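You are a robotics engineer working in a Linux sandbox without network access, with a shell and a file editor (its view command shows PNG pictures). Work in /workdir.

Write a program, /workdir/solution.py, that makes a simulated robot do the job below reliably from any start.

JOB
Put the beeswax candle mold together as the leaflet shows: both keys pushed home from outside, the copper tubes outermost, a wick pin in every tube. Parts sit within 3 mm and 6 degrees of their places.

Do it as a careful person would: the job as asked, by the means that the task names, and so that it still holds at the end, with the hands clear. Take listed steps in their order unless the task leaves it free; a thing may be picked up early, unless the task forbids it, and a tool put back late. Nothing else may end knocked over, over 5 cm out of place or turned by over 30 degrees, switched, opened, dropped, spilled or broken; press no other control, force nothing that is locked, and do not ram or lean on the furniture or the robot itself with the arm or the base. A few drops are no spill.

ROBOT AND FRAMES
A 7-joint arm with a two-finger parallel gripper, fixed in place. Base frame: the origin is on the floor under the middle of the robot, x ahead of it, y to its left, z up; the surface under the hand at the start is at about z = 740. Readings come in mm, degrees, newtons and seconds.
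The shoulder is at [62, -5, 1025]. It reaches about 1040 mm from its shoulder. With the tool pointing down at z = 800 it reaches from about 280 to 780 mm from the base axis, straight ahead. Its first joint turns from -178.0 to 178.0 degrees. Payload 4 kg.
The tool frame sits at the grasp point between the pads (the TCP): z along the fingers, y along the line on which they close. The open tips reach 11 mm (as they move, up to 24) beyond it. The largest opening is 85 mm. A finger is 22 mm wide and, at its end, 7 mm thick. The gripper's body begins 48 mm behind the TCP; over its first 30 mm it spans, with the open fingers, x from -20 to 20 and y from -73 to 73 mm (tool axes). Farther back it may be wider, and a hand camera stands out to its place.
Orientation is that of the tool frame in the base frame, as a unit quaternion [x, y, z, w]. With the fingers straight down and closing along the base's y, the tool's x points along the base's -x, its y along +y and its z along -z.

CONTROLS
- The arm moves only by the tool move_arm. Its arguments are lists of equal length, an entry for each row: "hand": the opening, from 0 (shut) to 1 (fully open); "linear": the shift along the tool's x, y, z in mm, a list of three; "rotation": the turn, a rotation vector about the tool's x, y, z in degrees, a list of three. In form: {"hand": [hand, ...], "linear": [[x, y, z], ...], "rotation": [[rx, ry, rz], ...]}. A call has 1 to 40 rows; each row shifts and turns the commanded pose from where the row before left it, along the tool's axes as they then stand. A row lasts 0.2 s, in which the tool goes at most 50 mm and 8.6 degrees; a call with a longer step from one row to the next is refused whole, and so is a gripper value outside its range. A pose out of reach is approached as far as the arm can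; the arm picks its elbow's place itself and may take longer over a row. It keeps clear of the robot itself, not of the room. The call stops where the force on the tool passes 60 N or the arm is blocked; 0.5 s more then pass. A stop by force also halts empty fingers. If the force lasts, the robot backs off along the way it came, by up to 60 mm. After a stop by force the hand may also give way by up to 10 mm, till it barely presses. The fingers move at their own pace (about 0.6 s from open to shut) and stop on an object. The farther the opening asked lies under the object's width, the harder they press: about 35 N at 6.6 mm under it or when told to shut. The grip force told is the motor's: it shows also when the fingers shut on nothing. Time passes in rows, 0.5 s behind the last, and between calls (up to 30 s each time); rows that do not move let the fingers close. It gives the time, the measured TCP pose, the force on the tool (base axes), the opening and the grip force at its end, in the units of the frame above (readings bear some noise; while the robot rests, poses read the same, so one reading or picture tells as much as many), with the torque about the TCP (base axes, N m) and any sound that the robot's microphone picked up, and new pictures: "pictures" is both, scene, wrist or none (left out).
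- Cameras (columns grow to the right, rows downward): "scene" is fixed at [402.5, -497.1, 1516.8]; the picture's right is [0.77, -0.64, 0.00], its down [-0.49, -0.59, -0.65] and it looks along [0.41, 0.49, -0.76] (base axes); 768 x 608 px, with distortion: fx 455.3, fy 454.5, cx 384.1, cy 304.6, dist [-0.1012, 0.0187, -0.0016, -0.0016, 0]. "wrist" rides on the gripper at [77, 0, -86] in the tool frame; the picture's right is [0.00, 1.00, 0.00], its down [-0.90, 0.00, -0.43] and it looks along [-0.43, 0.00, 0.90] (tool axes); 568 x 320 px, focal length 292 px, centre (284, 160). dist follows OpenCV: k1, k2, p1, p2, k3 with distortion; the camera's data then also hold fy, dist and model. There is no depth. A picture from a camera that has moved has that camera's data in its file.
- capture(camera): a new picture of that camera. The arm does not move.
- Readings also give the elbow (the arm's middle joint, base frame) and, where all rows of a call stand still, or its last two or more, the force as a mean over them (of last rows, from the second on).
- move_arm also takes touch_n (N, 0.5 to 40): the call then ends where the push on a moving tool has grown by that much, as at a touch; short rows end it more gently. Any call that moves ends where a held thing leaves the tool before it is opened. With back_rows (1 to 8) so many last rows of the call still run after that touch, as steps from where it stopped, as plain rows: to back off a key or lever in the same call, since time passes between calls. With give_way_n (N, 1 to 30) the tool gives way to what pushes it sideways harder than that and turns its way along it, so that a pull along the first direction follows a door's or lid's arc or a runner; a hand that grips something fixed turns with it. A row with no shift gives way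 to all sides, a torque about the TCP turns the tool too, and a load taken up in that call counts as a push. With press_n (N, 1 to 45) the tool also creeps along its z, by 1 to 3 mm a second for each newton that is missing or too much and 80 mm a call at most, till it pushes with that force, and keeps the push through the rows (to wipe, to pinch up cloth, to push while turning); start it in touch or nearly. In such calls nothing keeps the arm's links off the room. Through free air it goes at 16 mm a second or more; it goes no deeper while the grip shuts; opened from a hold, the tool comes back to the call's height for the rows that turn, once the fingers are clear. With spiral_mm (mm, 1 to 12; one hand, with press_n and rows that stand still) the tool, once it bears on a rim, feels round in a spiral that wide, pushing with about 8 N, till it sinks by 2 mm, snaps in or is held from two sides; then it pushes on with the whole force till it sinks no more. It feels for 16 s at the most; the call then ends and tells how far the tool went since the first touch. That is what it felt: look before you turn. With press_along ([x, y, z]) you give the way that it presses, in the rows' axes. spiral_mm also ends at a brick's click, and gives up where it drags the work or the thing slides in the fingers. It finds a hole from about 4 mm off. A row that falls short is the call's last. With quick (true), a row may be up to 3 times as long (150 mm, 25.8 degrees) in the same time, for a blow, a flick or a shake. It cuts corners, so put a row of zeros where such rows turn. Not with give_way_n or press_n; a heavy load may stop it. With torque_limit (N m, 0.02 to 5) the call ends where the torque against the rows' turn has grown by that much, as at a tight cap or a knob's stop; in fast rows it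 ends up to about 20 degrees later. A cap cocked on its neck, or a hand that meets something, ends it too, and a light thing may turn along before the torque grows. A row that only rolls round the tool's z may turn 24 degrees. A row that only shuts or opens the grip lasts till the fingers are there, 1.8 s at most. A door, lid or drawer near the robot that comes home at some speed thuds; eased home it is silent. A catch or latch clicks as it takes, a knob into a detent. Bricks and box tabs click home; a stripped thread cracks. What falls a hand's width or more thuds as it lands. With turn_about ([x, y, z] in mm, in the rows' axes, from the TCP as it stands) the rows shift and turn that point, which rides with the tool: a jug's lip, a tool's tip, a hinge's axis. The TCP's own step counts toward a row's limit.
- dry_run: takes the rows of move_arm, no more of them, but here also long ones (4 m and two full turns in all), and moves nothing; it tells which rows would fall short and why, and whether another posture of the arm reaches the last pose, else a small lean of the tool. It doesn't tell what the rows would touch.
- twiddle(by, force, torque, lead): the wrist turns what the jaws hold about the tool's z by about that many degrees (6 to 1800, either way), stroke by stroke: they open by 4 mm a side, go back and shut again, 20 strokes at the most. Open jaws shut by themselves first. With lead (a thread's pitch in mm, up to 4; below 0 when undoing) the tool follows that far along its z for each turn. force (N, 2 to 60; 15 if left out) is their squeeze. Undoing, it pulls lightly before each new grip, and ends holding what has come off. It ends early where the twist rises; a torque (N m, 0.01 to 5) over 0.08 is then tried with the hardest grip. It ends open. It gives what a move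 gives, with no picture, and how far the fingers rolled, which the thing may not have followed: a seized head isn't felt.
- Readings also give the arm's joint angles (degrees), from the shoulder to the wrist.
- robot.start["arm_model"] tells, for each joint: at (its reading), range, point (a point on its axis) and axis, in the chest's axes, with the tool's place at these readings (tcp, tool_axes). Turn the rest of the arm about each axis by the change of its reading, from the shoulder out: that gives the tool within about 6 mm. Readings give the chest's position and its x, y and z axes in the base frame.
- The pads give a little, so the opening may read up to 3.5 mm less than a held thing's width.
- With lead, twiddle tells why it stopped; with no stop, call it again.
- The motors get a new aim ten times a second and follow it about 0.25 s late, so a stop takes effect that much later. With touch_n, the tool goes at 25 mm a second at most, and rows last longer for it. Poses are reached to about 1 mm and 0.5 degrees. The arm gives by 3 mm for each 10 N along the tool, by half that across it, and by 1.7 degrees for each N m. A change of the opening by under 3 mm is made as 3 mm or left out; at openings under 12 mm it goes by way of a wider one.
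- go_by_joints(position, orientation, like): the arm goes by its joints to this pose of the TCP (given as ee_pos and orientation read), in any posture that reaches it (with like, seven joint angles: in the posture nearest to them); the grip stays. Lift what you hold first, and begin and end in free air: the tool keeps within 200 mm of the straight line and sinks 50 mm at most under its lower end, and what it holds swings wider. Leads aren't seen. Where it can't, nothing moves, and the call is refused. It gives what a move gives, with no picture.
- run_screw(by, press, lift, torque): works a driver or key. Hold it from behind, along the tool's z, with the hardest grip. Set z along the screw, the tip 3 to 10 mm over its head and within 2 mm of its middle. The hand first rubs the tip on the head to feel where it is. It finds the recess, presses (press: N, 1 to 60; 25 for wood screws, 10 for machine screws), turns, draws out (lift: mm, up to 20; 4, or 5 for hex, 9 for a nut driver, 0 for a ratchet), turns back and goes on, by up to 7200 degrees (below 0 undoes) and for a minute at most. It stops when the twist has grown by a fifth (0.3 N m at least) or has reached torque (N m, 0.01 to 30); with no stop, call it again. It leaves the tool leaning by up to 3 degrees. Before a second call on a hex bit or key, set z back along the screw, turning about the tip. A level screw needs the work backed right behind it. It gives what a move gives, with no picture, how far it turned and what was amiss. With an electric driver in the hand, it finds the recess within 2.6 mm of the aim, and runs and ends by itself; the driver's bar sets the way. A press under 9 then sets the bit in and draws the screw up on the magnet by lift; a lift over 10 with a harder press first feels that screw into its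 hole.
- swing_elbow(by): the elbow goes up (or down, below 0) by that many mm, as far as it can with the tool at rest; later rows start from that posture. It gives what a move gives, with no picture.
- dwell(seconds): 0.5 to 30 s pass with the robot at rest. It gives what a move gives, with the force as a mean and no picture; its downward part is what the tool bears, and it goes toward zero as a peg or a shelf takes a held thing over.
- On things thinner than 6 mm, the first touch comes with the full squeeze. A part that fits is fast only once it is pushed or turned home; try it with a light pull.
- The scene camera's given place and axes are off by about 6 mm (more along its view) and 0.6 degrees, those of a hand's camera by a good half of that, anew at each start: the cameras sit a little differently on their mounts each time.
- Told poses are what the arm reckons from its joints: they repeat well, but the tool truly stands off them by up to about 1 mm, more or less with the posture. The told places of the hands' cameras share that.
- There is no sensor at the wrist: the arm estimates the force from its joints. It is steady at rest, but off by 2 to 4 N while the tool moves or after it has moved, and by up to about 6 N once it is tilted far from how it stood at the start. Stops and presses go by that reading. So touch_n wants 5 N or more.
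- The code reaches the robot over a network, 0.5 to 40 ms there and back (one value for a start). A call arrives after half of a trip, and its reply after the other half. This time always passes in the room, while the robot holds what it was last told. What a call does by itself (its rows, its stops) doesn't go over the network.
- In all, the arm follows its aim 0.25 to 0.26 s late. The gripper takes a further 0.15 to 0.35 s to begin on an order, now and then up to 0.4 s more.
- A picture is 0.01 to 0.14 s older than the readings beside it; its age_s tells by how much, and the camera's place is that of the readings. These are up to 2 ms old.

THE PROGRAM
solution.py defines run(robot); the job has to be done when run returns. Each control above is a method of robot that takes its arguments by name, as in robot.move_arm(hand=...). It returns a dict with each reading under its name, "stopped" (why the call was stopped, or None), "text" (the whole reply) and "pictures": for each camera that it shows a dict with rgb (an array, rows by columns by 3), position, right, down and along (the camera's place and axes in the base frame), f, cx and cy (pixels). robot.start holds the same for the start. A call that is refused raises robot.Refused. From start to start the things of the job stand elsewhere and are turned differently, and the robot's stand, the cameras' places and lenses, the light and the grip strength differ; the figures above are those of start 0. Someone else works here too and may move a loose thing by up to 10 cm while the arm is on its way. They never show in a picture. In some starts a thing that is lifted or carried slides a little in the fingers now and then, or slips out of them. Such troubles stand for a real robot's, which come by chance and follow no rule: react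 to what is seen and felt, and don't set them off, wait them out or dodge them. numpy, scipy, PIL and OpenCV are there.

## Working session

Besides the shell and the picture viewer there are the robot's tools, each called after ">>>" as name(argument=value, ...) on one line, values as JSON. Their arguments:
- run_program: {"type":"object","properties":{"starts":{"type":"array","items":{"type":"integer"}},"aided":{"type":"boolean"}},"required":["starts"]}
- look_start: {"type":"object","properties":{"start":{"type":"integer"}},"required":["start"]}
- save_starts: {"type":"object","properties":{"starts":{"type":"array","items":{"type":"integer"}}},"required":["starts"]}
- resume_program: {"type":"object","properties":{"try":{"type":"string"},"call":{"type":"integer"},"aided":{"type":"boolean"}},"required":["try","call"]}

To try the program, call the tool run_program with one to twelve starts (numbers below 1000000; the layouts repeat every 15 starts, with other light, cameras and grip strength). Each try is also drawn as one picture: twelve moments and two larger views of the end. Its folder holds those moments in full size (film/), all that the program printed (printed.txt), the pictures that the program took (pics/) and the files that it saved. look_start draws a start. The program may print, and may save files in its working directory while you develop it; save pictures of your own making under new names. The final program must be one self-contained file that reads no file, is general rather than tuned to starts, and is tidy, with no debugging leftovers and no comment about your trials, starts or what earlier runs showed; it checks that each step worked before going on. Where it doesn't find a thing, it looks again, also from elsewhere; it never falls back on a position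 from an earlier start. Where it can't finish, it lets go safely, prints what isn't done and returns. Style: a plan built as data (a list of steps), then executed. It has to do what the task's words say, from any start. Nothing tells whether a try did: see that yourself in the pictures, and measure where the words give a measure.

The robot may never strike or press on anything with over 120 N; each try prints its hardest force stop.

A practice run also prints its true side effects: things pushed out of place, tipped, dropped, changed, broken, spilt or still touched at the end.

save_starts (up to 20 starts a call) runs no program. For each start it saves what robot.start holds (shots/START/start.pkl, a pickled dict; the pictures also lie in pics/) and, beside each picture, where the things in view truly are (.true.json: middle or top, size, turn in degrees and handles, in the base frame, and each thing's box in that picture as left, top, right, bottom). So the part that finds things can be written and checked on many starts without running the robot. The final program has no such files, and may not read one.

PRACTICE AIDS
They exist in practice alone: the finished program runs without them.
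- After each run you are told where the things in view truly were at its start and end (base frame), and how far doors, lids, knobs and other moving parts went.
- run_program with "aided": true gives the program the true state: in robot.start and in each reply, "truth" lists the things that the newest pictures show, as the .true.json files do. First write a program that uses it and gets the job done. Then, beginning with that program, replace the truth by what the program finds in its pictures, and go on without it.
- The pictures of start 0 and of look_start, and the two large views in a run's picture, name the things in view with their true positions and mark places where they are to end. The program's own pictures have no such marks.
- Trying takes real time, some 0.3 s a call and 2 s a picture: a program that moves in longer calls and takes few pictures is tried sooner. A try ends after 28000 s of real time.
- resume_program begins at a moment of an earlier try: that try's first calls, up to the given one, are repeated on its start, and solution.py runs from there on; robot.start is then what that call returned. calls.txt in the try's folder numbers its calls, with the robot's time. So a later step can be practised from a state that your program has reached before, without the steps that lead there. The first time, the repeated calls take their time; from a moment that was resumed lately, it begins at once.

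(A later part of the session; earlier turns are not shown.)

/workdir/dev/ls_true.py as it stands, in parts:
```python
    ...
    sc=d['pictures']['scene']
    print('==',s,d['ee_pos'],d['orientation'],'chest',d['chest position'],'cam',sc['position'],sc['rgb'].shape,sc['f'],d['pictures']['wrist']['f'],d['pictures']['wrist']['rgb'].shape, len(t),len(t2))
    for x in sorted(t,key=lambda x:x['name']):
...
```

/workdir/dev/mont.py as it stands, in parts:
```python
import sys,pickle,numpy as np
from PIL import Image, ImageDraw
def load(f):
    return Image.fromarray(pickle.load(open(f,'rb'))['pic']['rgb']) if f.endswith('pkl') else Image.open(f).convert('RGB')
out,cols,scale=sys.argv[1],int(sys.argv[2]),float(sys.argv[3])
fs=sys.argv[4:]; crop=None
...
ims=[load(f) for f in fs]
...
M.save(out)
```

View /workdir/v/a.png

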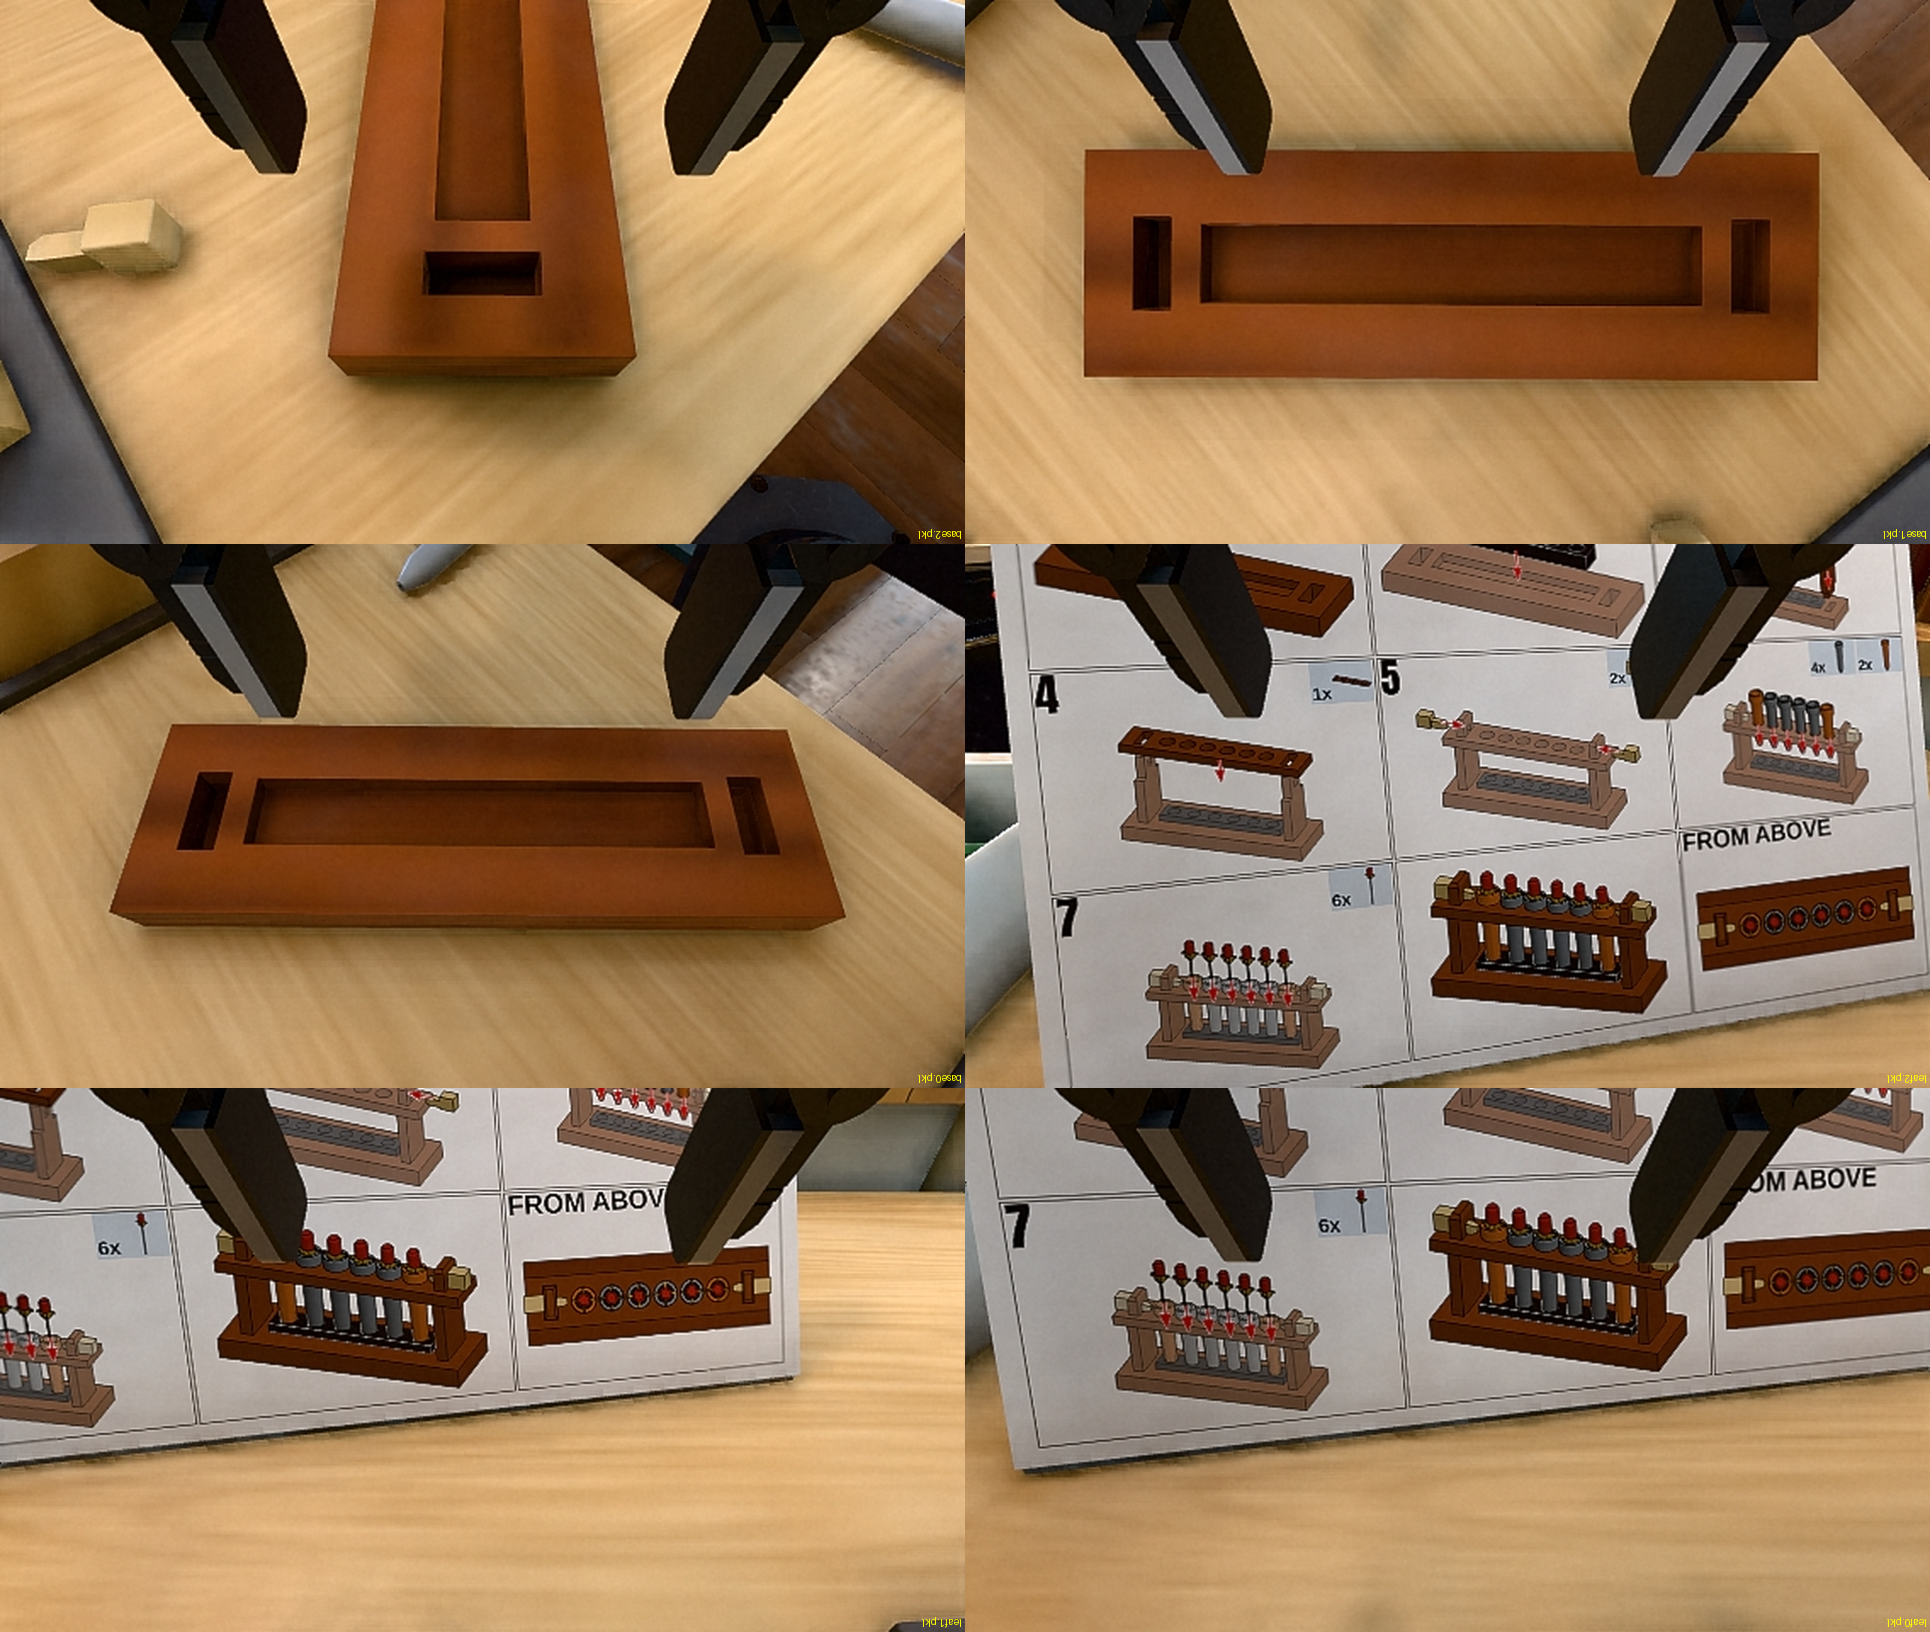

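View /workdir/v/b.png

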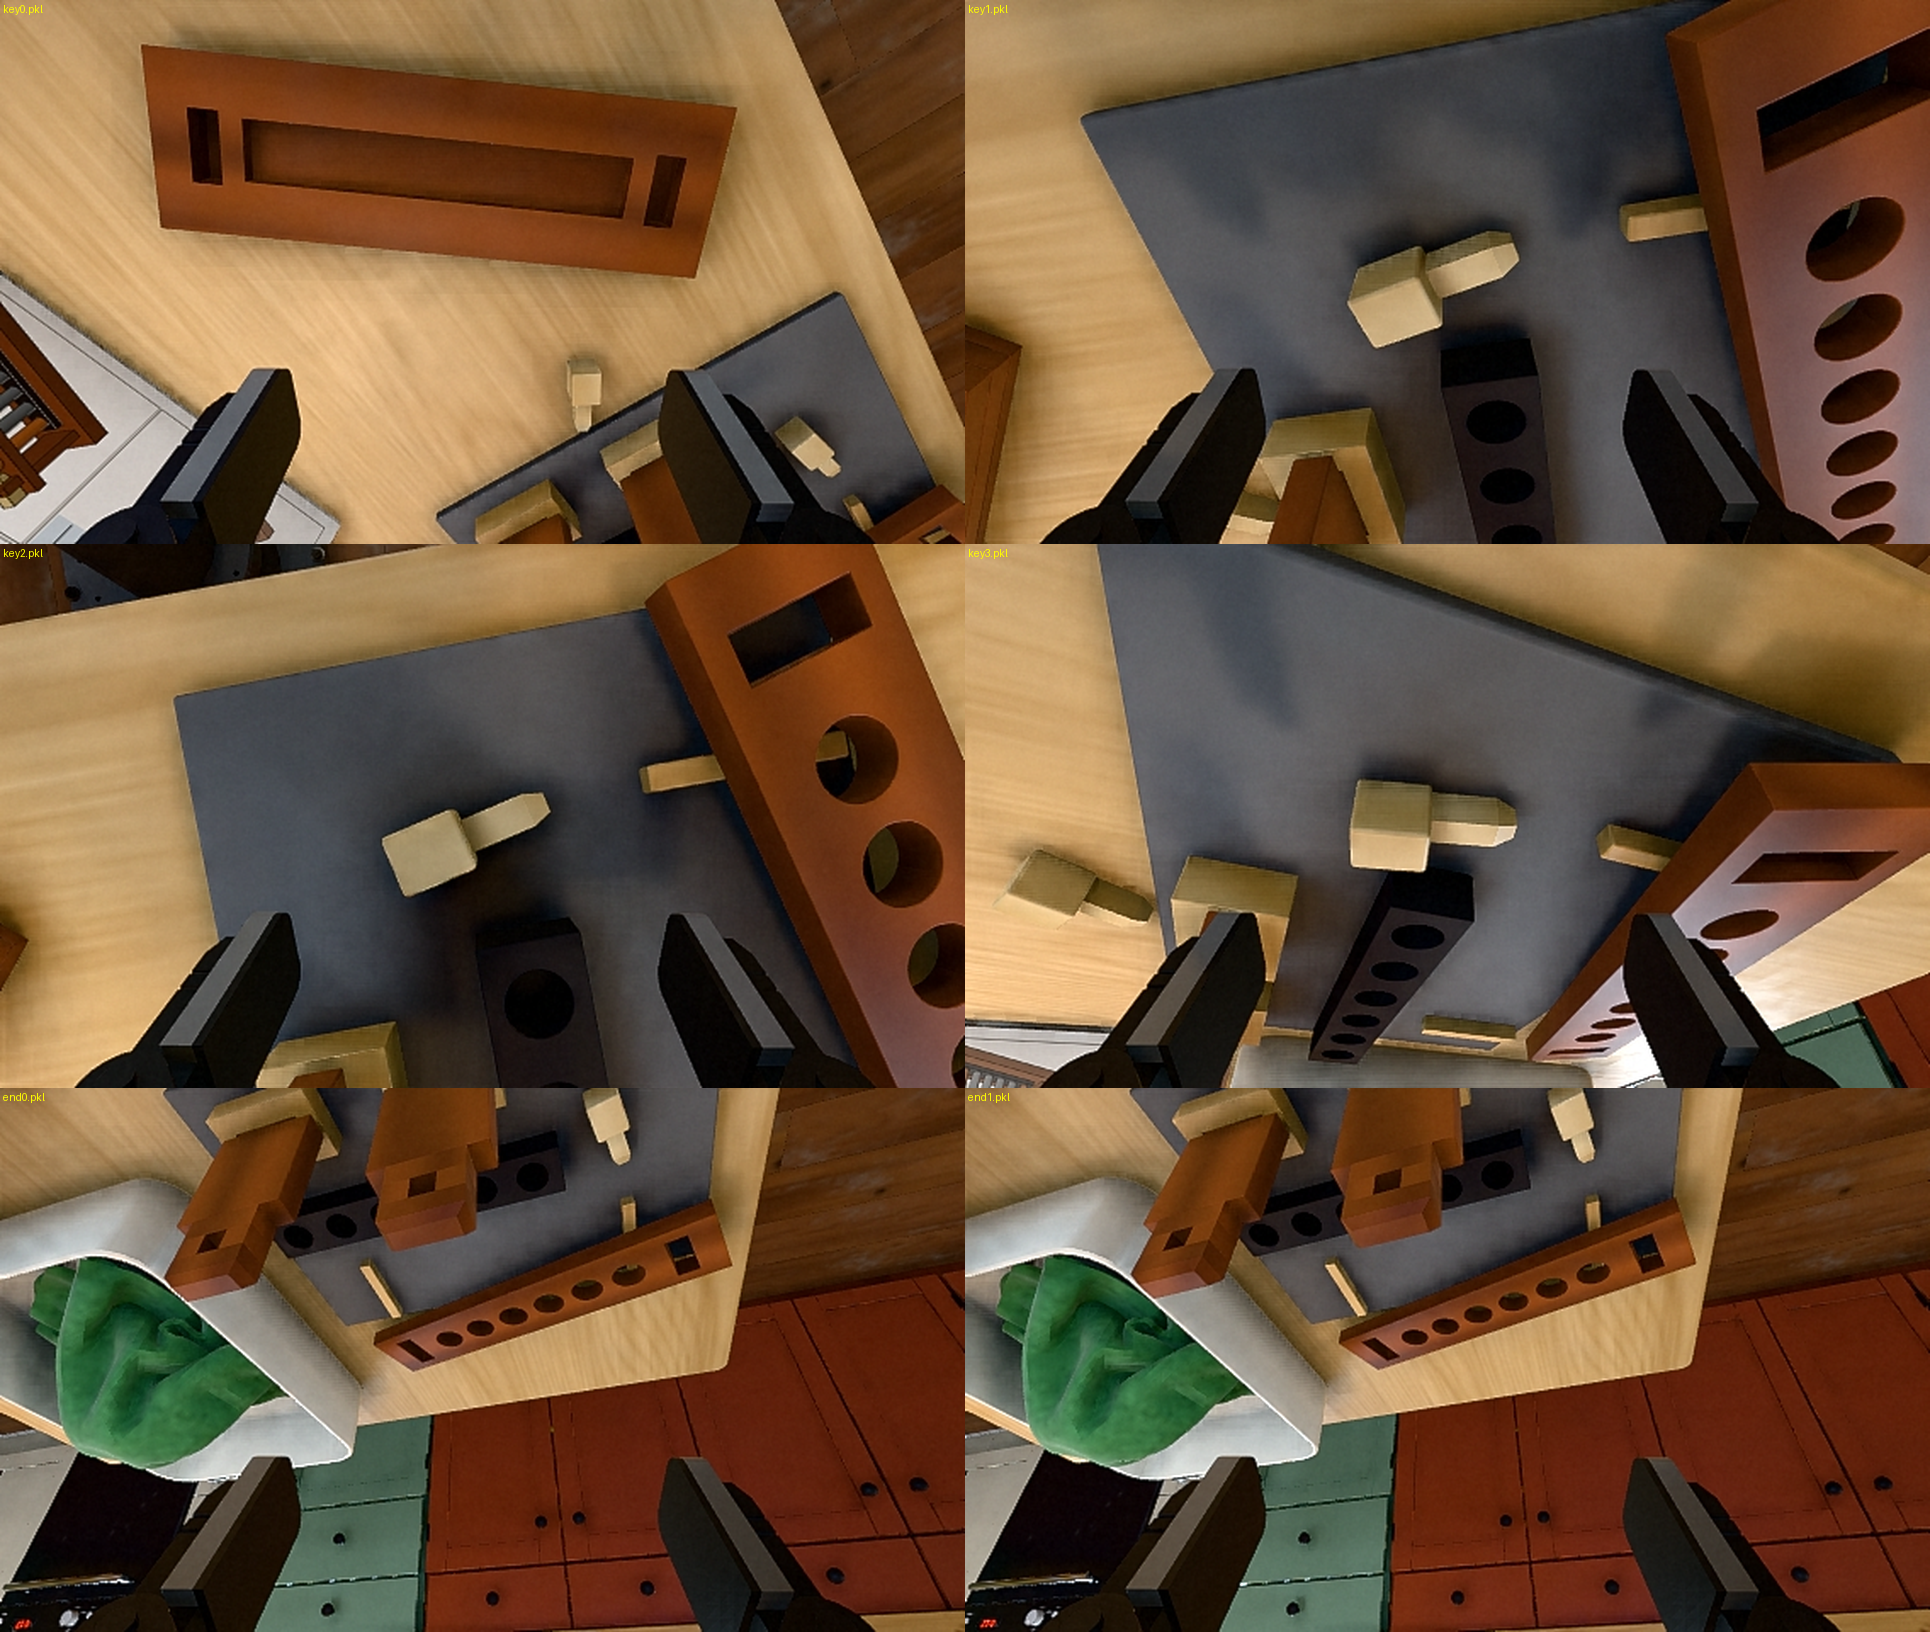

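View /workdir/v/c.png

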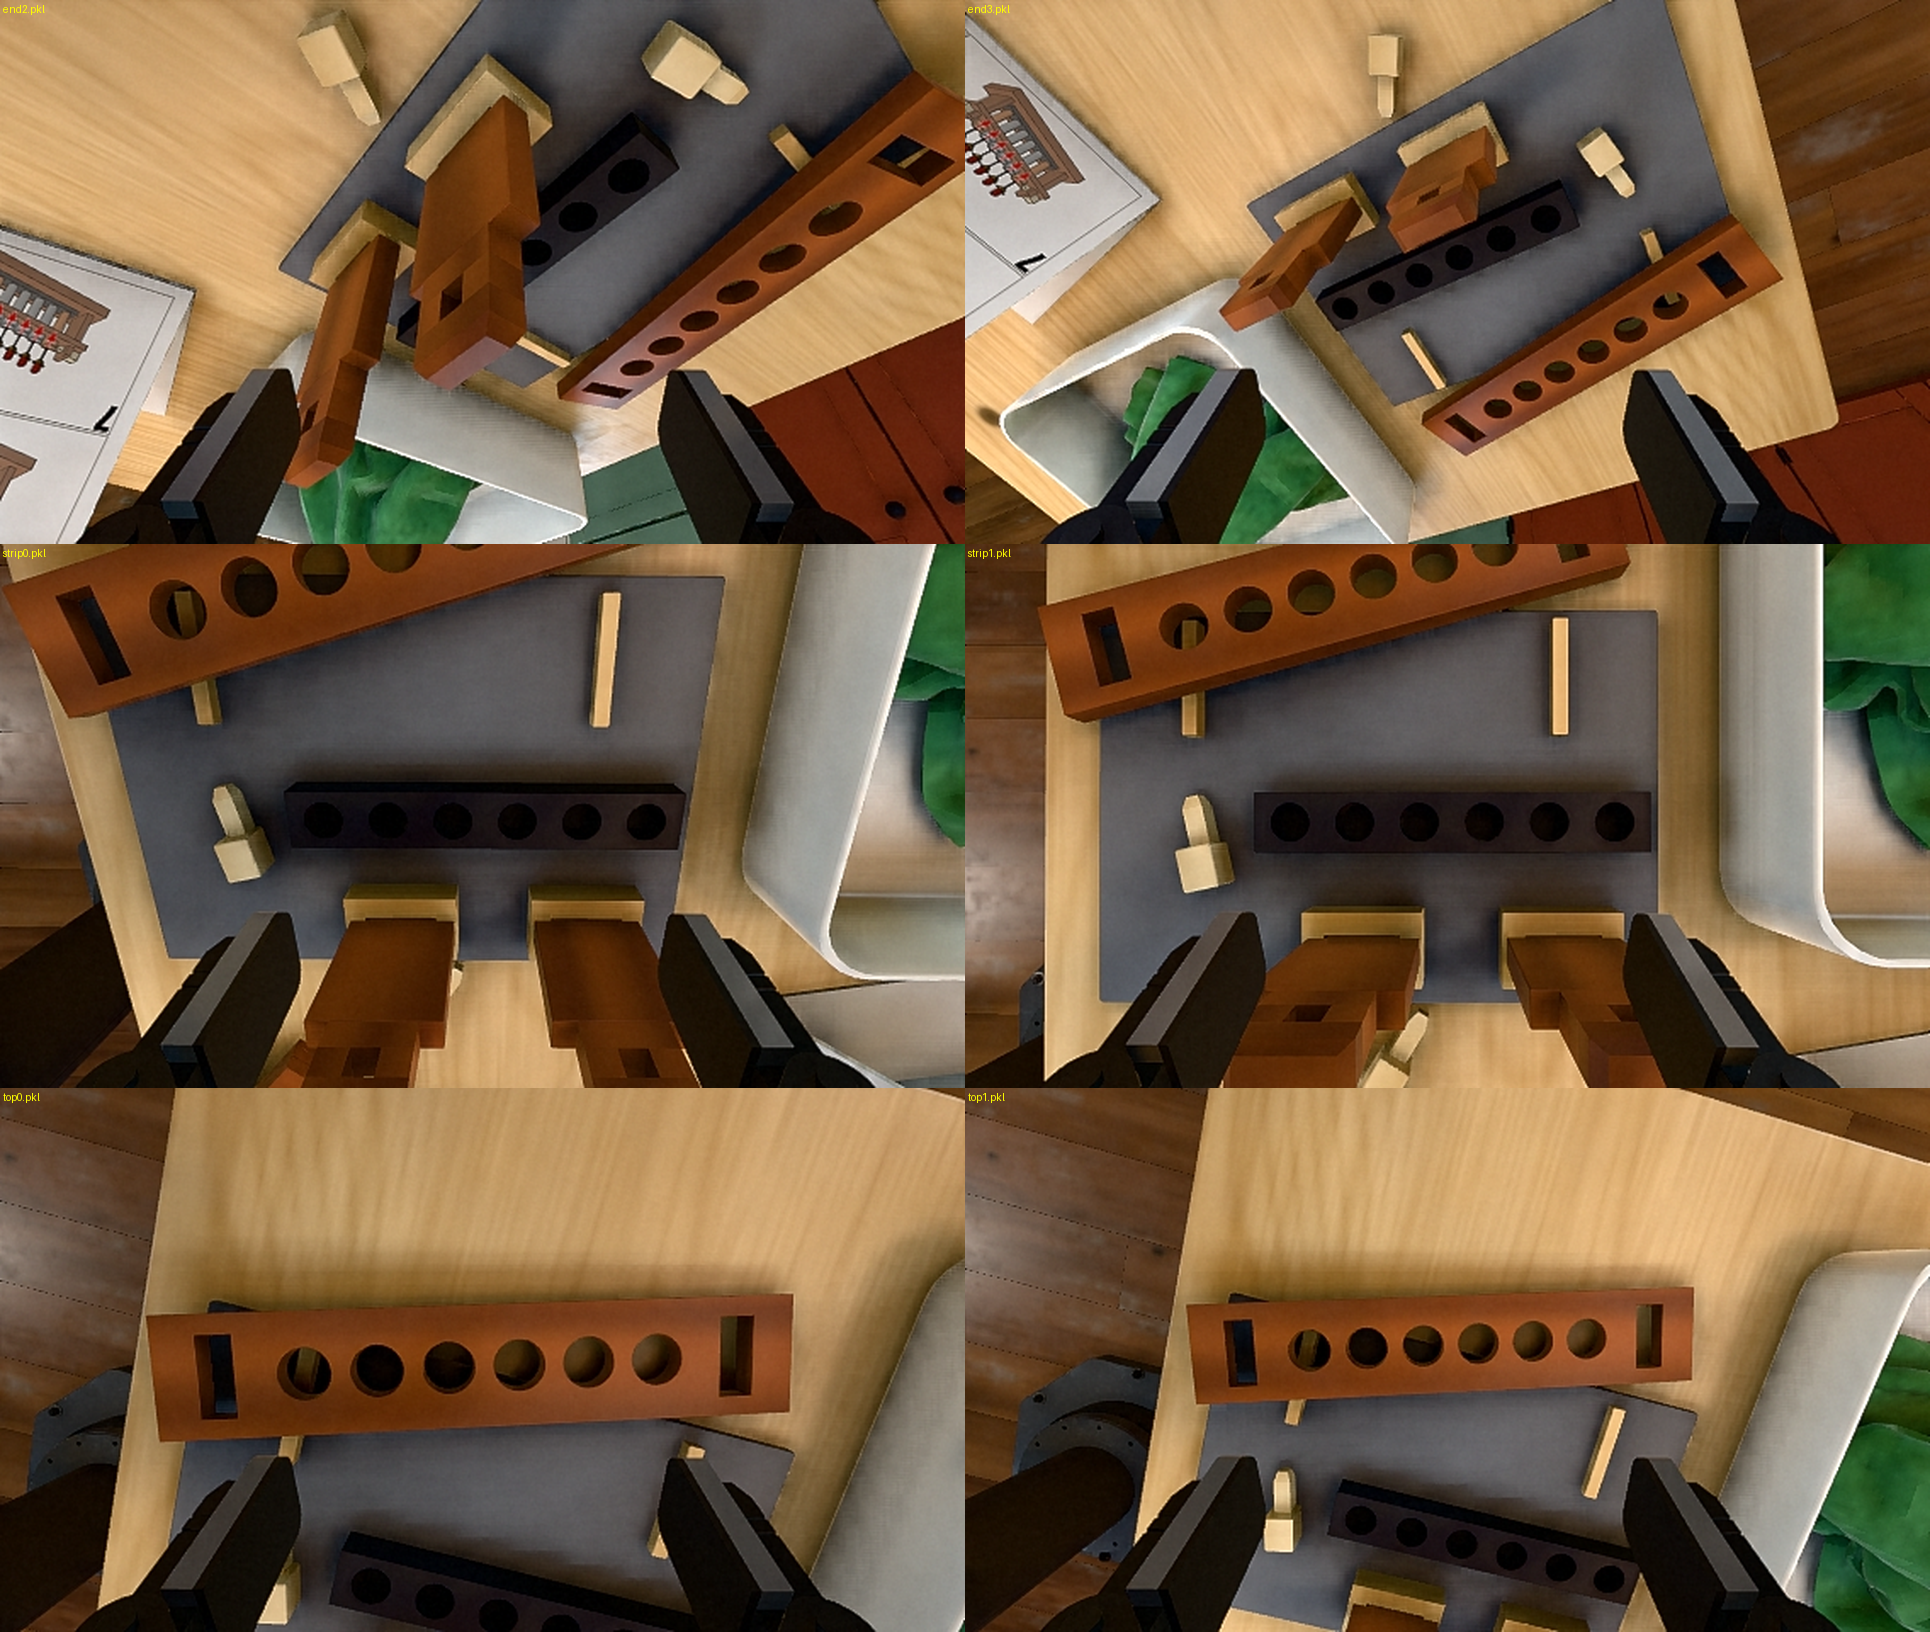

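View /workdir/v/d.png

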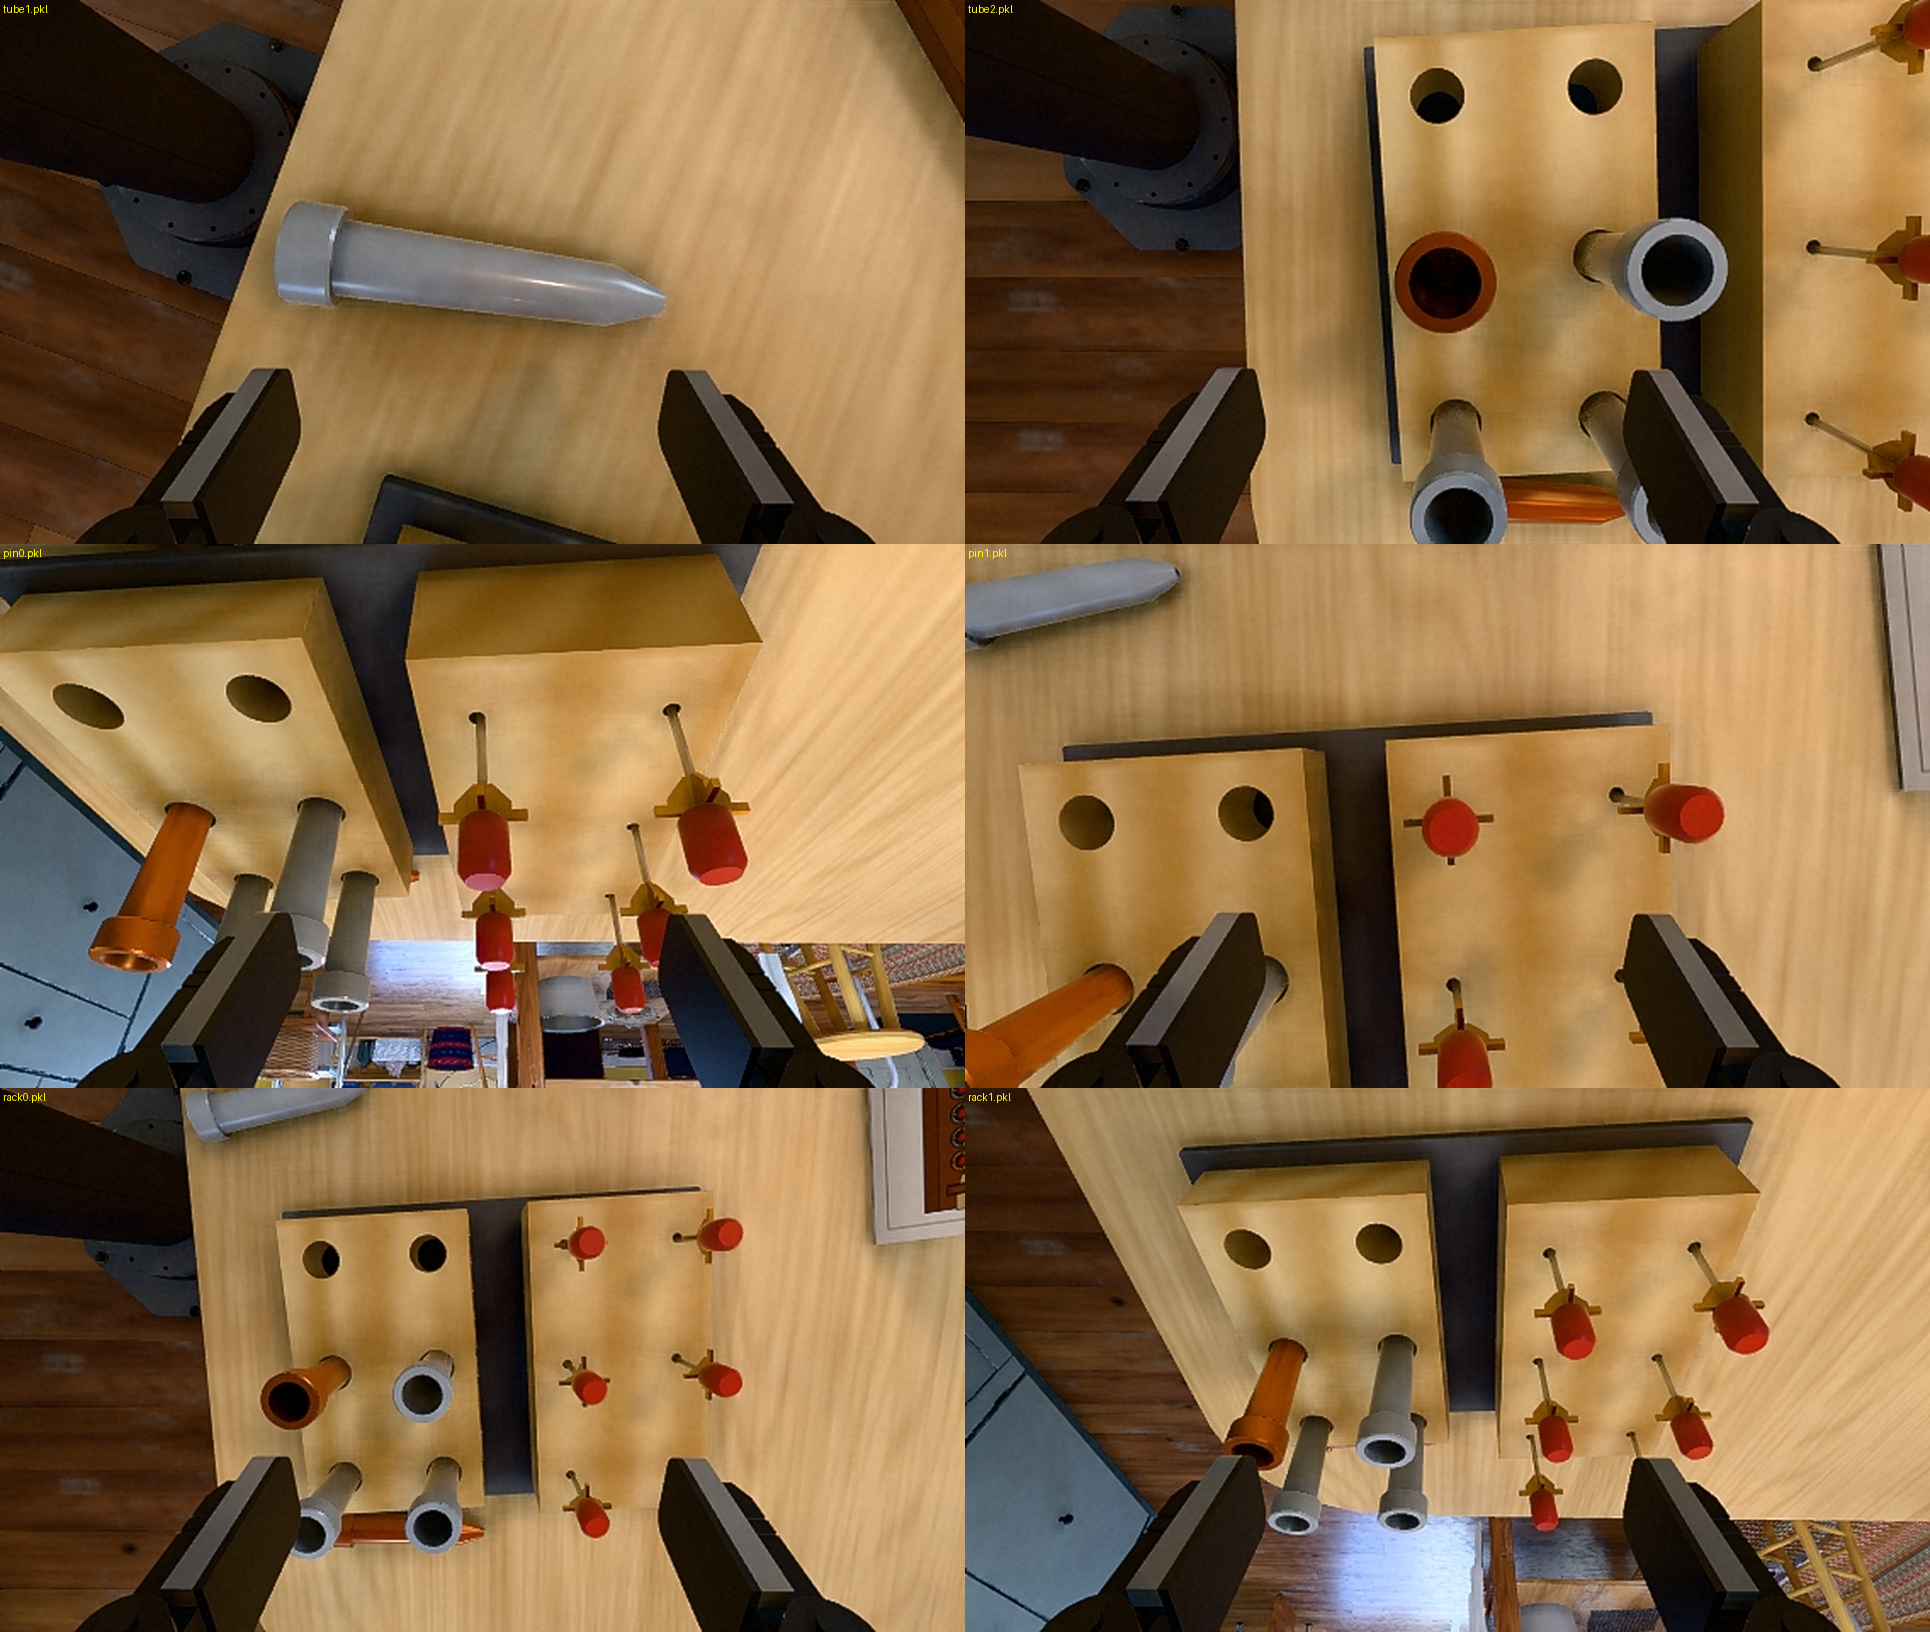

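```bash
cd /workdir; mkdir -p src
cat > src/10_geometry.py <<'E'
# ---------------------------------------------------------------- poses

X, Y, Z = np.eye(3)


def unit(v):
    v = np.asarray(v, float)
    return v / np.maximum(np.linalg.norm(v, axis=-1, keepdims=True), 1e-12)


def turn(axis, degrees):
    """Rotation matrix about an axis."""
    return Rotation.from_rotvec(unit(axis) * np.radians(degrees)).as_matrix()


def rotvec(R):
    return Rotation.from_matrix(R).as_rotvec(degrees=True)


def pose(p=(0, 0, 0), R=np.eye(3)):
    T = np.eye(4)
    T[:3, :3], T[:3, 3] = R, p
    return T


def spin(axis, degrees):
    return pose(R=turn(axis, degrees))


def flat(x, y, z, yaw):
    """Pose of a thing that stands level."""
    return pose((x, y, z), turn(Z, yaw))


def inv(T):
    return pose(-T[:3, :3].T @ T[:3, 3], T[:3, :3].T)


def apply(T, points):
    return np.asarray(points) @ T[:3, :3].T + T[:3, 3]


def shifted(T, by):
    return pose(T[:3, 3] + by, T[:3, :3])


def nudged(T, d):
    """T shifted by d[:3] (mm) and turned about its own origin by d[3:] (radians), in the outer axes."""
    return pose(T[:3, 3] + d[:3], Rotation.from_rotvec(d[3:]).as_matrix() @ T[:3, :3])


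def difference(A, B):
    """The nudge that takes B to A."""
    return np.r_[A[:3, 3] - B[:3, 3], np.radians(rotvec(A[:3, :3] @ B[:3, :3].T))]


def heading(v):
    return np.degrees(np.arctan2(v[1], v[0]))


def angle(a, b):
    return np.degrees(np.arccos(np.clip(unit(a) @ unit(b), -1, 1)))


def wrap(degrees):
    return (degrees + 180) % 360 - 180


def align(a, b):
    """The smallest rotation that takes direction a to direction b."""
    axis = np.cross(a, b)
    if np.linalg.norm(axis) < 1e-9:
        axis = np.cross(a, X if abs(unit(a)[0]) < 0.9 else Y)
    return turn(axis, angle(a, b))


# ---------------------------------------------------------------- shapes

def box(x, y, z):
    """Corners of a box; each argument is a range, or a full size about zero."""
    spans = [(-s / 2, s / 2) if np.isscalar(s) else s for s in (x, y, z)]
    return np.array(list(itertools.product(*spans)), float)


def ring(radius, z, x=0.0, y=0.0, sides=20):
    a = np.arange(sides) * 2 * np.pi / sides
    return np.column_stack([x + radius * np.cos(a), y + radius * np.sin(a), np.full(sides, float(z))])


def lathe(*profile):
    """Corners of a convex turned body from (radius, z) pairs."""
    return np.vstack([ring(r, z) for r, z in profile])


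def rectangle(dx, dy, z, x=0.0, y=0.0):
    return np.array([(x + a * dx / 2, y + b * dy / 2, z) for a, b in ((-1, -1), (1, -1), (1, 1), (-1, 1))], float)


class Solid:
    """A convex body: its corners, its faces as planes, and its edges."""

    def __init__(self, corners):
        hull = ConvexHull(corners)
        self.corners = hull.points[hull.vertices]
        planes = hull.equations[np.unique(hull.equations.round(4) + 0.0, axis=0, return_index=True)[1]]
        self.normals, self.offsets = planes[:, :3], planes[:, 3]
        self.centre = (self.corners.min(0) + self.corners.max(0)) / 2
        self.radius = np.linalg.norm(self.corners - self.centre, axis=1).max()
        self.facets = [(hull.points[s], e[:3]) for s, e in zip(hull.simplices, hull.equations)]
        self.edges = []
        for i, (simplex, neighbours) in enumerate(zip(hull.simplices, hull.neighbors)):
            for k, j in enumerate(neighbours):
                n1, n2 = hull.equations[i, :3], hull.equations[j, :3]
                if j > i and n1 @ n2 < 0.9999:
                    self.edges.append((*hull.points[np.delete(simplex, k)], n1, n2))

    def distance(self, points):
        """Signed distance, understated beside edges and corners."""
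        return (points @ self.normals.T + self.offsets).max(-1)

    def hides(self, points, eye):
        """Which of the points lie behind this body as seen from the eye."""
        at_point = points @ self.normals.T + self.offsets + 0.25
        at_eye = self.normals @ eye + self.offsets + 0.25
        with np.errstate(divide="ignore", invalid="ignore"):
            cut = at_point / (at_point - at_eye)
        enter = np.where(at_point > 0, np.where(at_eye > 0, 2.0, cut), 0.0).max(1)
        leave = np.where((at_eye > 0) & (at_point <= 0), cut, 1.0).min(1)
        return enter < leave


class Shape:
    """Convex pieces, each with a material, and the rims of their holes (corners, normal of the face)."""

    def __init__(self, pieces, rims=(), step=4.0):
        self.solids = [Solid(corners) for _, corners in pieces]
        self.materials = [material for material, _ in pieces]
        self.corners = np.vstack([s.corners for s in self.solids])
        self.radius = np.linalg.norm(self.corners, axis=1).max()
        self.rims = [(np.asarray(corners, float), np.asarray(normal, float)) for corners, normal in rims]
        self.step = step

    def distance(self, points):
        return np.min([s.distance(points) for s in self.solids], axis=0)

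    @cached_property
    def outline(self):
        """Points along all edges: place, tangent, the normals on both sides, and whether it is a crease."""
        rows = []
        edges = [(e, s) for s in self.solids for e in s.edges]
        edges += [((a, b, n, n), None) for c, n in self.rims for a, b in zip(c, np.roll(c, -1, 0))]
        for (a, b, n1, n2), solid in edges:
            count = max(1, int(np.linalg.norm(b - a) / self.step))
            points = a + np.outer((np.arange(count) + 0.5) / count, b - a)
            others = [s for s in self.solids if s is not solid]
            if solid is not None and others:
                probes = points + 0.3 * unit([n1 + n2, n1 - n2, n2 - n1])[:, None]
                points = points[np.min([s.distance(probes) for s in others], axis=(0, 1)) > 0]
            crease = solid is None or n1 @ n2 < 0.8
            rows += [np.r_[p, unit(b - a), n1, n2, crease] for p in points]
        rows = np.array(rows)
        return rows[:, :3], rows[:, 3:6], rows[:, 6:9], rows[:, 9:12], rows[:, 12] > 0
E
cat > dev/head.py <<'E'
import itertools
from functools import cached_property
import cv2, numpy as np
from scipy.spatial import ConvexHull
from scipy.spatial.transform import Rotation
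E
cat > dev/meas.py <<'E'
"""parametric multi-view edge fit for measuring"""
import pickle,glob,sys
exec(open('/workdir/dev/head.py').read()); exec(open('/workdir/src/10_geometry.py').read())
from scipy.optimize import least_squares
from PIL import Image
np.set_printoptions(precision=2,suppress=True,linewidth=170)
MOUNT0=pose((77,0,-86),np.column_stack([[0,1,0],unit([-.9022,0,-.4312]),unit([-.4312,0,.9022])]))
class V:
    def __init__(s,f):
        d=pickle.load(open(f,'rb')); p=d['pic']; s.name=f.split('/')[-1][:-4]
        s.rgb=p['rgb']; s.f=p['f']; s.c=np.array([p['cx']-.5,p['cy']-.5]); s.width=d['width']
        R=Rotation.from_matrix(np.column_stack([p['right'],p['down'],p['along']])).as_matrix()
        s.cam0=pose(p['position'],R); s.tool=s.cam0@inv(MOUNT0); s.cam=s.cam0; s.told=pose(d['p'],d['R'])
        lab=cv2.cvtColor(s.rgb.astype(np.float32)/255,cv2.COLOR_RGB2Lab); s.lab=cv2.GaussianBlur(lab,(0,0),0.6)
    def proj(s,P,cam=None):
        q=apply(inv(s.cam if cam is None else cam),P); return q[:,:2]/q[:,2:]*s.f+s.c
    def ray(s,uv):
        return s.cam[:3,:3]@np.r_[(np.array(uv)-s.c)/s.f,1]
    def onz(s,uv,z):
        r=s.ray(uv); return s.cam[:3,3]+r*(z-s.cam[2,3])/r[2]
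    def onplane(s,uv,p,n):
        r=s.ray(uv); return s.cam[:3,3]+r*((p-s.cam[:3,3])@n)/(r@n)
def visible(sh,T,cam,occl=()):
    p,t,n1,n2,cr=sh.outline; eye=apply(inv(T),cam[:3,3]); d=unit(eye-p)
    a,b=(d*n1).sum(1),(d*n2).sum(1)
    ok=((a>0)!=(b>0))|(cr&(a>0.1)&(b>0.1))
    i=np.nonzero(ok)[0]
    for s in sh.solids: i=i[~s.hides(p[i],eye)]
    for o,To in occl:
        M=inv(To)@T
        for s in o.solids: i=i[~s.hides(apply(M,p[i]),apply(M,eye))]
    return i
def search(v,uv,nrm,R):
    s=np.arange(-R-1,R+1.01,0.5); tg=nrm[:,::-1]*[1,-1]
    prof=0
    for k in(-1,0,1):
        g=(uv[:,None]+s[None,:,None]*nrm[:,None]+k*tg[:,None]).astype(np.float32)
        prof=prof+cv2.remap(v.lab,g[...,0],g[...,1],cv2.INTER_CUBIC,borderMode=cv2.BORDER_REPLICATE)/3
    g=np.linalg.norm((prof[:,2:]-prof[:,:-2])*[1,.7,.7],axis=2); s=s[1:-1]
    pk=(g[:,1:-1]>=g[:,:-2])&(g[:,1:-1]>g[:,2:])
    sc=pk*np.minimum(g[:,1:-1],12)*np.exp(-.5*(s[1:-1]/(R*.7))**2)
    j=sc.argmax(1)+1; r=np.arange(len(uv)); a,b,c=g[r,j-1],g[r,j],g[r,j+1]
    off=s[j]+.5*np.clip(.5*(a-c)/np.minimum(a-2*b+c,-1e-6),-1,1)
    return off,np.where(sc.max(1)>0,b,0)
def draw(v,items,scale=3,crop=None,occl=()):
    im=cv2.resize(v.rgb,None,fx=scale,fy=scale,interpolation=cv2.INTER_CUBIC)
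    for sh,T in items:
        i=visible(sh,T,v.cam,occl); uv=(v.proj(apply(T,sh.outline[0][i]))+.5)*scale-.5
        for u in uv:
            if np.abs(u).max()<1e4: cv2.circle(im,(int(round(u[0])),int(round(u[1]))),1,(0,255,255),-1)
    if crop is not None: im=im[crop[1]*scale:crop[3]*scale,crop[0]*scale:crop[2]*scale]
    return im
def fingermask(v,uv):
    x=np.abs(uv[:,0]-283.5); return (uv[:,1]>212)&(x>95)&(x<135+(uv[:,1]-212)*1.05)
def pfit(views,segs,x0,free,Rs=(6,4,2.5,1.5,1.5),verbose=True,prior=None,mask=True):
    """segs(x,view)->(P,tangent,cam) points valid for this view with fixed count given sel; x dict"""
    x=dict(x0)
    for R in Rs:
        obs=[]
        for v in views:
            P,t,cam,vis=segs(x,v,True)
            uv=v.proj(P,cam); tg=unit(v.proj(P+.1*t,cam)-uv); n=tg[:,::-1]*[1,-1]
            ok=vis&(uv[:,0]>4)&(uv[:,0]<563)&(uv[:,1]>4)&(uv[:,1]<315)&(apply(inv(cam),P)[:,2]>20)
            if mask: ok&=~fingermask(v,uv)
            i=np.nonzero(ok)[0]
            if not len(i): continue
            off,g=search(v,uv[i],n[i],R); k=g>1.0
            obs.append((v,i[k],uv[i][k]+off[k,None]*n[i][k],n[i][k],np.minimum(g[k]/5,1)))
        def res(z):
            y=dict(x);y.update(zip(free,z)); out=[]
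            for v,i,q,n,w in obs:
                P,t,cam,_=segs(y,v,False); out.append(((v.proj(P[i],cam)-q)*n).sum(1)*w)
            if prior: out.append([(y[k]-m)/s for k,(m,s) in prior.items()])
            return np.concatenate(out)
        r=least_squares(res,[x[k] for k in free],loss='soft_l1',f_scale=R/6,x_scale='jac',max_nfev=15,diff_step=None)
        x.update(zip(free,r.x))
    if verbose: print({k:round(float(x[k]),2) for k in free if not k.startswith('_')},'med',np.median(np.abs(r.fun)).round(3),len(r.fun))
    return x
def loop(c,n=10):
    c=np.asarray(c,float); a,b=c,np.roll(c,-1,0); u=((np.arange(n)+.5)/n*.9+.05)[None,:,None]
    return (a[:,None]+u*(b-a)[:,None]).reshape(-1,3),np.repeat(unit(b-a),n,0)
def circ(r,z,x=0,y=0,n=24):
    a=np.arange(n)*2*np.pi/n; return np.c_[x+r*np.cos(a),y+r*np.sin(a),np.full(n,z)],np.c_[-np.sin(a),np.cos(a),0*a]
def cat(*l): return np.vstack([a for a,b in l]),np.vstack([b for a,b in l])
def P6(x,p): return pose([x[p+k] for k in'xyz'],Rotation.from_euler('ZYX',[x[p+'yaw'],x.get(p+'pitch',0),x.get(p+'roll',0)],degrees=True).as_matrix())
def D6(x,p): return nudged(np.eye(4),np.r_[[x.get(p+k,0) for k in'xyz'],np.radians([x.get(p+k,0) for k in'abc'])])
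def save(ims,f,cols=2):
    h=max(i.shape[0] for i in ims);w=max(i.shape[1] for i in ims); M=np.zeros((h*((len(ims)+cols-1)//cols),w*cols,3),np.uint8)
    for k,i in enumerate(ims): M[k//cols*h:k//cols*h+i.shape[0],k%cols*w:k%cols*w+i.shape[1]]=i
    Image.fromarray(M).save(f)
E
cat > dev/m1.py <<'E'
exec(open('/workdir/dev/meas.py').read())
R='/workdir/runs/005_start0/'
vs=[V(R+n+'.pkl') for n in 'base0 base1 base2 base3 base4 key0'.split()]
for v in vs: print(v.name,difference(v.tool,v.told)*[1,1,1,57,57,57], v.tool[:3,2],heading(v.tool[:3,0]))
def segs(x,v,_):
    P,t=cat(loop(rectangle(x['L'],x['W'],12),30),loop(rectangle(x['gl'],x['gw'],12),20),*[loop(rectangle(x['ml'],x['mw'],12,s*x['mx']),8) for s in(-1,1)])
    T=P6(x,'b'); return apply(T,P),t@T[:3,:3].T,v.tool@D6(x,'_'+v.name)@MOUNT0@D6(x,'m'),np.ones(len(P),bool)
x=dict(bx=589,by=135,bz=752,byaw=-40,L=290,W=90,gl=198,gw=32,ml=15.5,mw=37.5,mx_=118,**{'m'+k:0 for k in'xyzabc'})
x['cx']=118
def segs(x,v,_):
    P,t=cat(loop(rectangle(x['L'],x['W'],12),30),loop(rectangle(x['gl'],x['gw'],12),20),*[loop(rectangle(x['ml'],x['mw'],12,s*x['cx']),8) for s in(-1,1)])
    T=P6(x,'b'); return apply(T,P),t@T[:3,:3].T,v.tool@D6(x,'_'+v.name)@MOUNT0@D6(x,'m'),np.ones(len(P),bool)
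free=['bx','by','bz','byaw']+['m'+k for k in'xyzabc']
x=pfit(vs,segs,x,free,Rs=(14,10,6,4,2))
x=pfit(vs,segs,x,free+['W','gl','gw','ml','mw','cx'],Rs=(2,1.5,1.5))
pv=['_'+v.name+k for v in vs for k in'xyzabc']
for k in pv:x[k]=0
x=pfit(vs,segs,x,free+['W','gl','gw','ml','mw','cx']+pv,Rs=(1.5,1.5),prior={k:(0,.5 if k[-1] in'xyz' else .05) for k in pv})
for v in vs: print(v.name,np.array([x['_'+v.name+k] for k in'xyzabc']))
pickle.dump(x,open('/workdir/dev/cal0.pkl','wb'))
E
python3 dev/m1.py
```

```text
base0 [ 0.05 -0.55  0.56  0.02 -0.18  0.18] [-0.01  0.   -1.  ] 50.23736571359595
base1 [-0.25 -0.49 -0.07 -0.03 -0.11  0.17] [ 0.28  0.33 -0.9 ] 50.35371675123704
base2 [ 0.04 -0.36  0.23 -0.11  0.03  0.21] [-0.   -0.01 -1.  ] 139.9731019734429
base3 [ 0.15 -0.36 -0.08 -0.05 -0.04  0.15] [ 0.23  0.26 -0.94] 50.33620489663347
base4 [ 0.15 -0.23  0.   -0.06 -0.11  0.17] [-0.12 -0.14 -0.98] -129.70341385471872
key0 [ 0.18 -0.13  0.24 -0.   -0.04  0.06] [-0.07 -0.1  -0.99] -124.38785771417388
{'bx': 588.82, 'by': 134.31, 'bz': 751.93, 'byaw': -40.13, 'mx': 1.03, 'my': -2.07, 'mz': 4.9, 'ma': 0.04, 'mb': -0.22, 'mc': 0.01} med 0.185 1315
{'bx': 588.83, 'by': 134.3, 'bz': 751.91, 'byaw': -40.11, 'mx': 1.0, 'my': -2.06, 'mz': 4.9, 'ma': 0.04, 'mb': -0.21, 'mc': 0.01, 'W': 90.01, 'gl': 197.98, 'gw': 31.76, 'ml': 15.19, 'mw': 37.18, 'cx': 118.14} med 0.152 1315
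{'bx': 588.8, 'by': 134.34, 'bz': 751.97, 'byaw': -40.13, 'mx': 1.19, 'my': -1.96, 'mz': 4.95, 'ma': 0.07, 'mb': -0.25, 'mc': 0.02, 'W': 89.94, 'gl': 197.99, 'gw': 31.75, 'ml': 15.18, 'mw': 37.18, 'cx': 118.14} med 0.087 1351
base0 [ 0.03 -0.02 -0.01  0.08 -0.   -0.02]
base1 [-0.06  0.23  0.06  0.    0.01 -0.  ]
base2 [-0.01 -0.18  0.11  0.    0.   -0.  ]
base3 [ 0.04 -0.05  0.13  0.   -0.    0.  ]
base4 [ 0.01 -0.02 -0.18 -0.04 -0.    0.04]
key0 [-0.02  0.1  -0.23 -0.01 -0.    0.  ]
```

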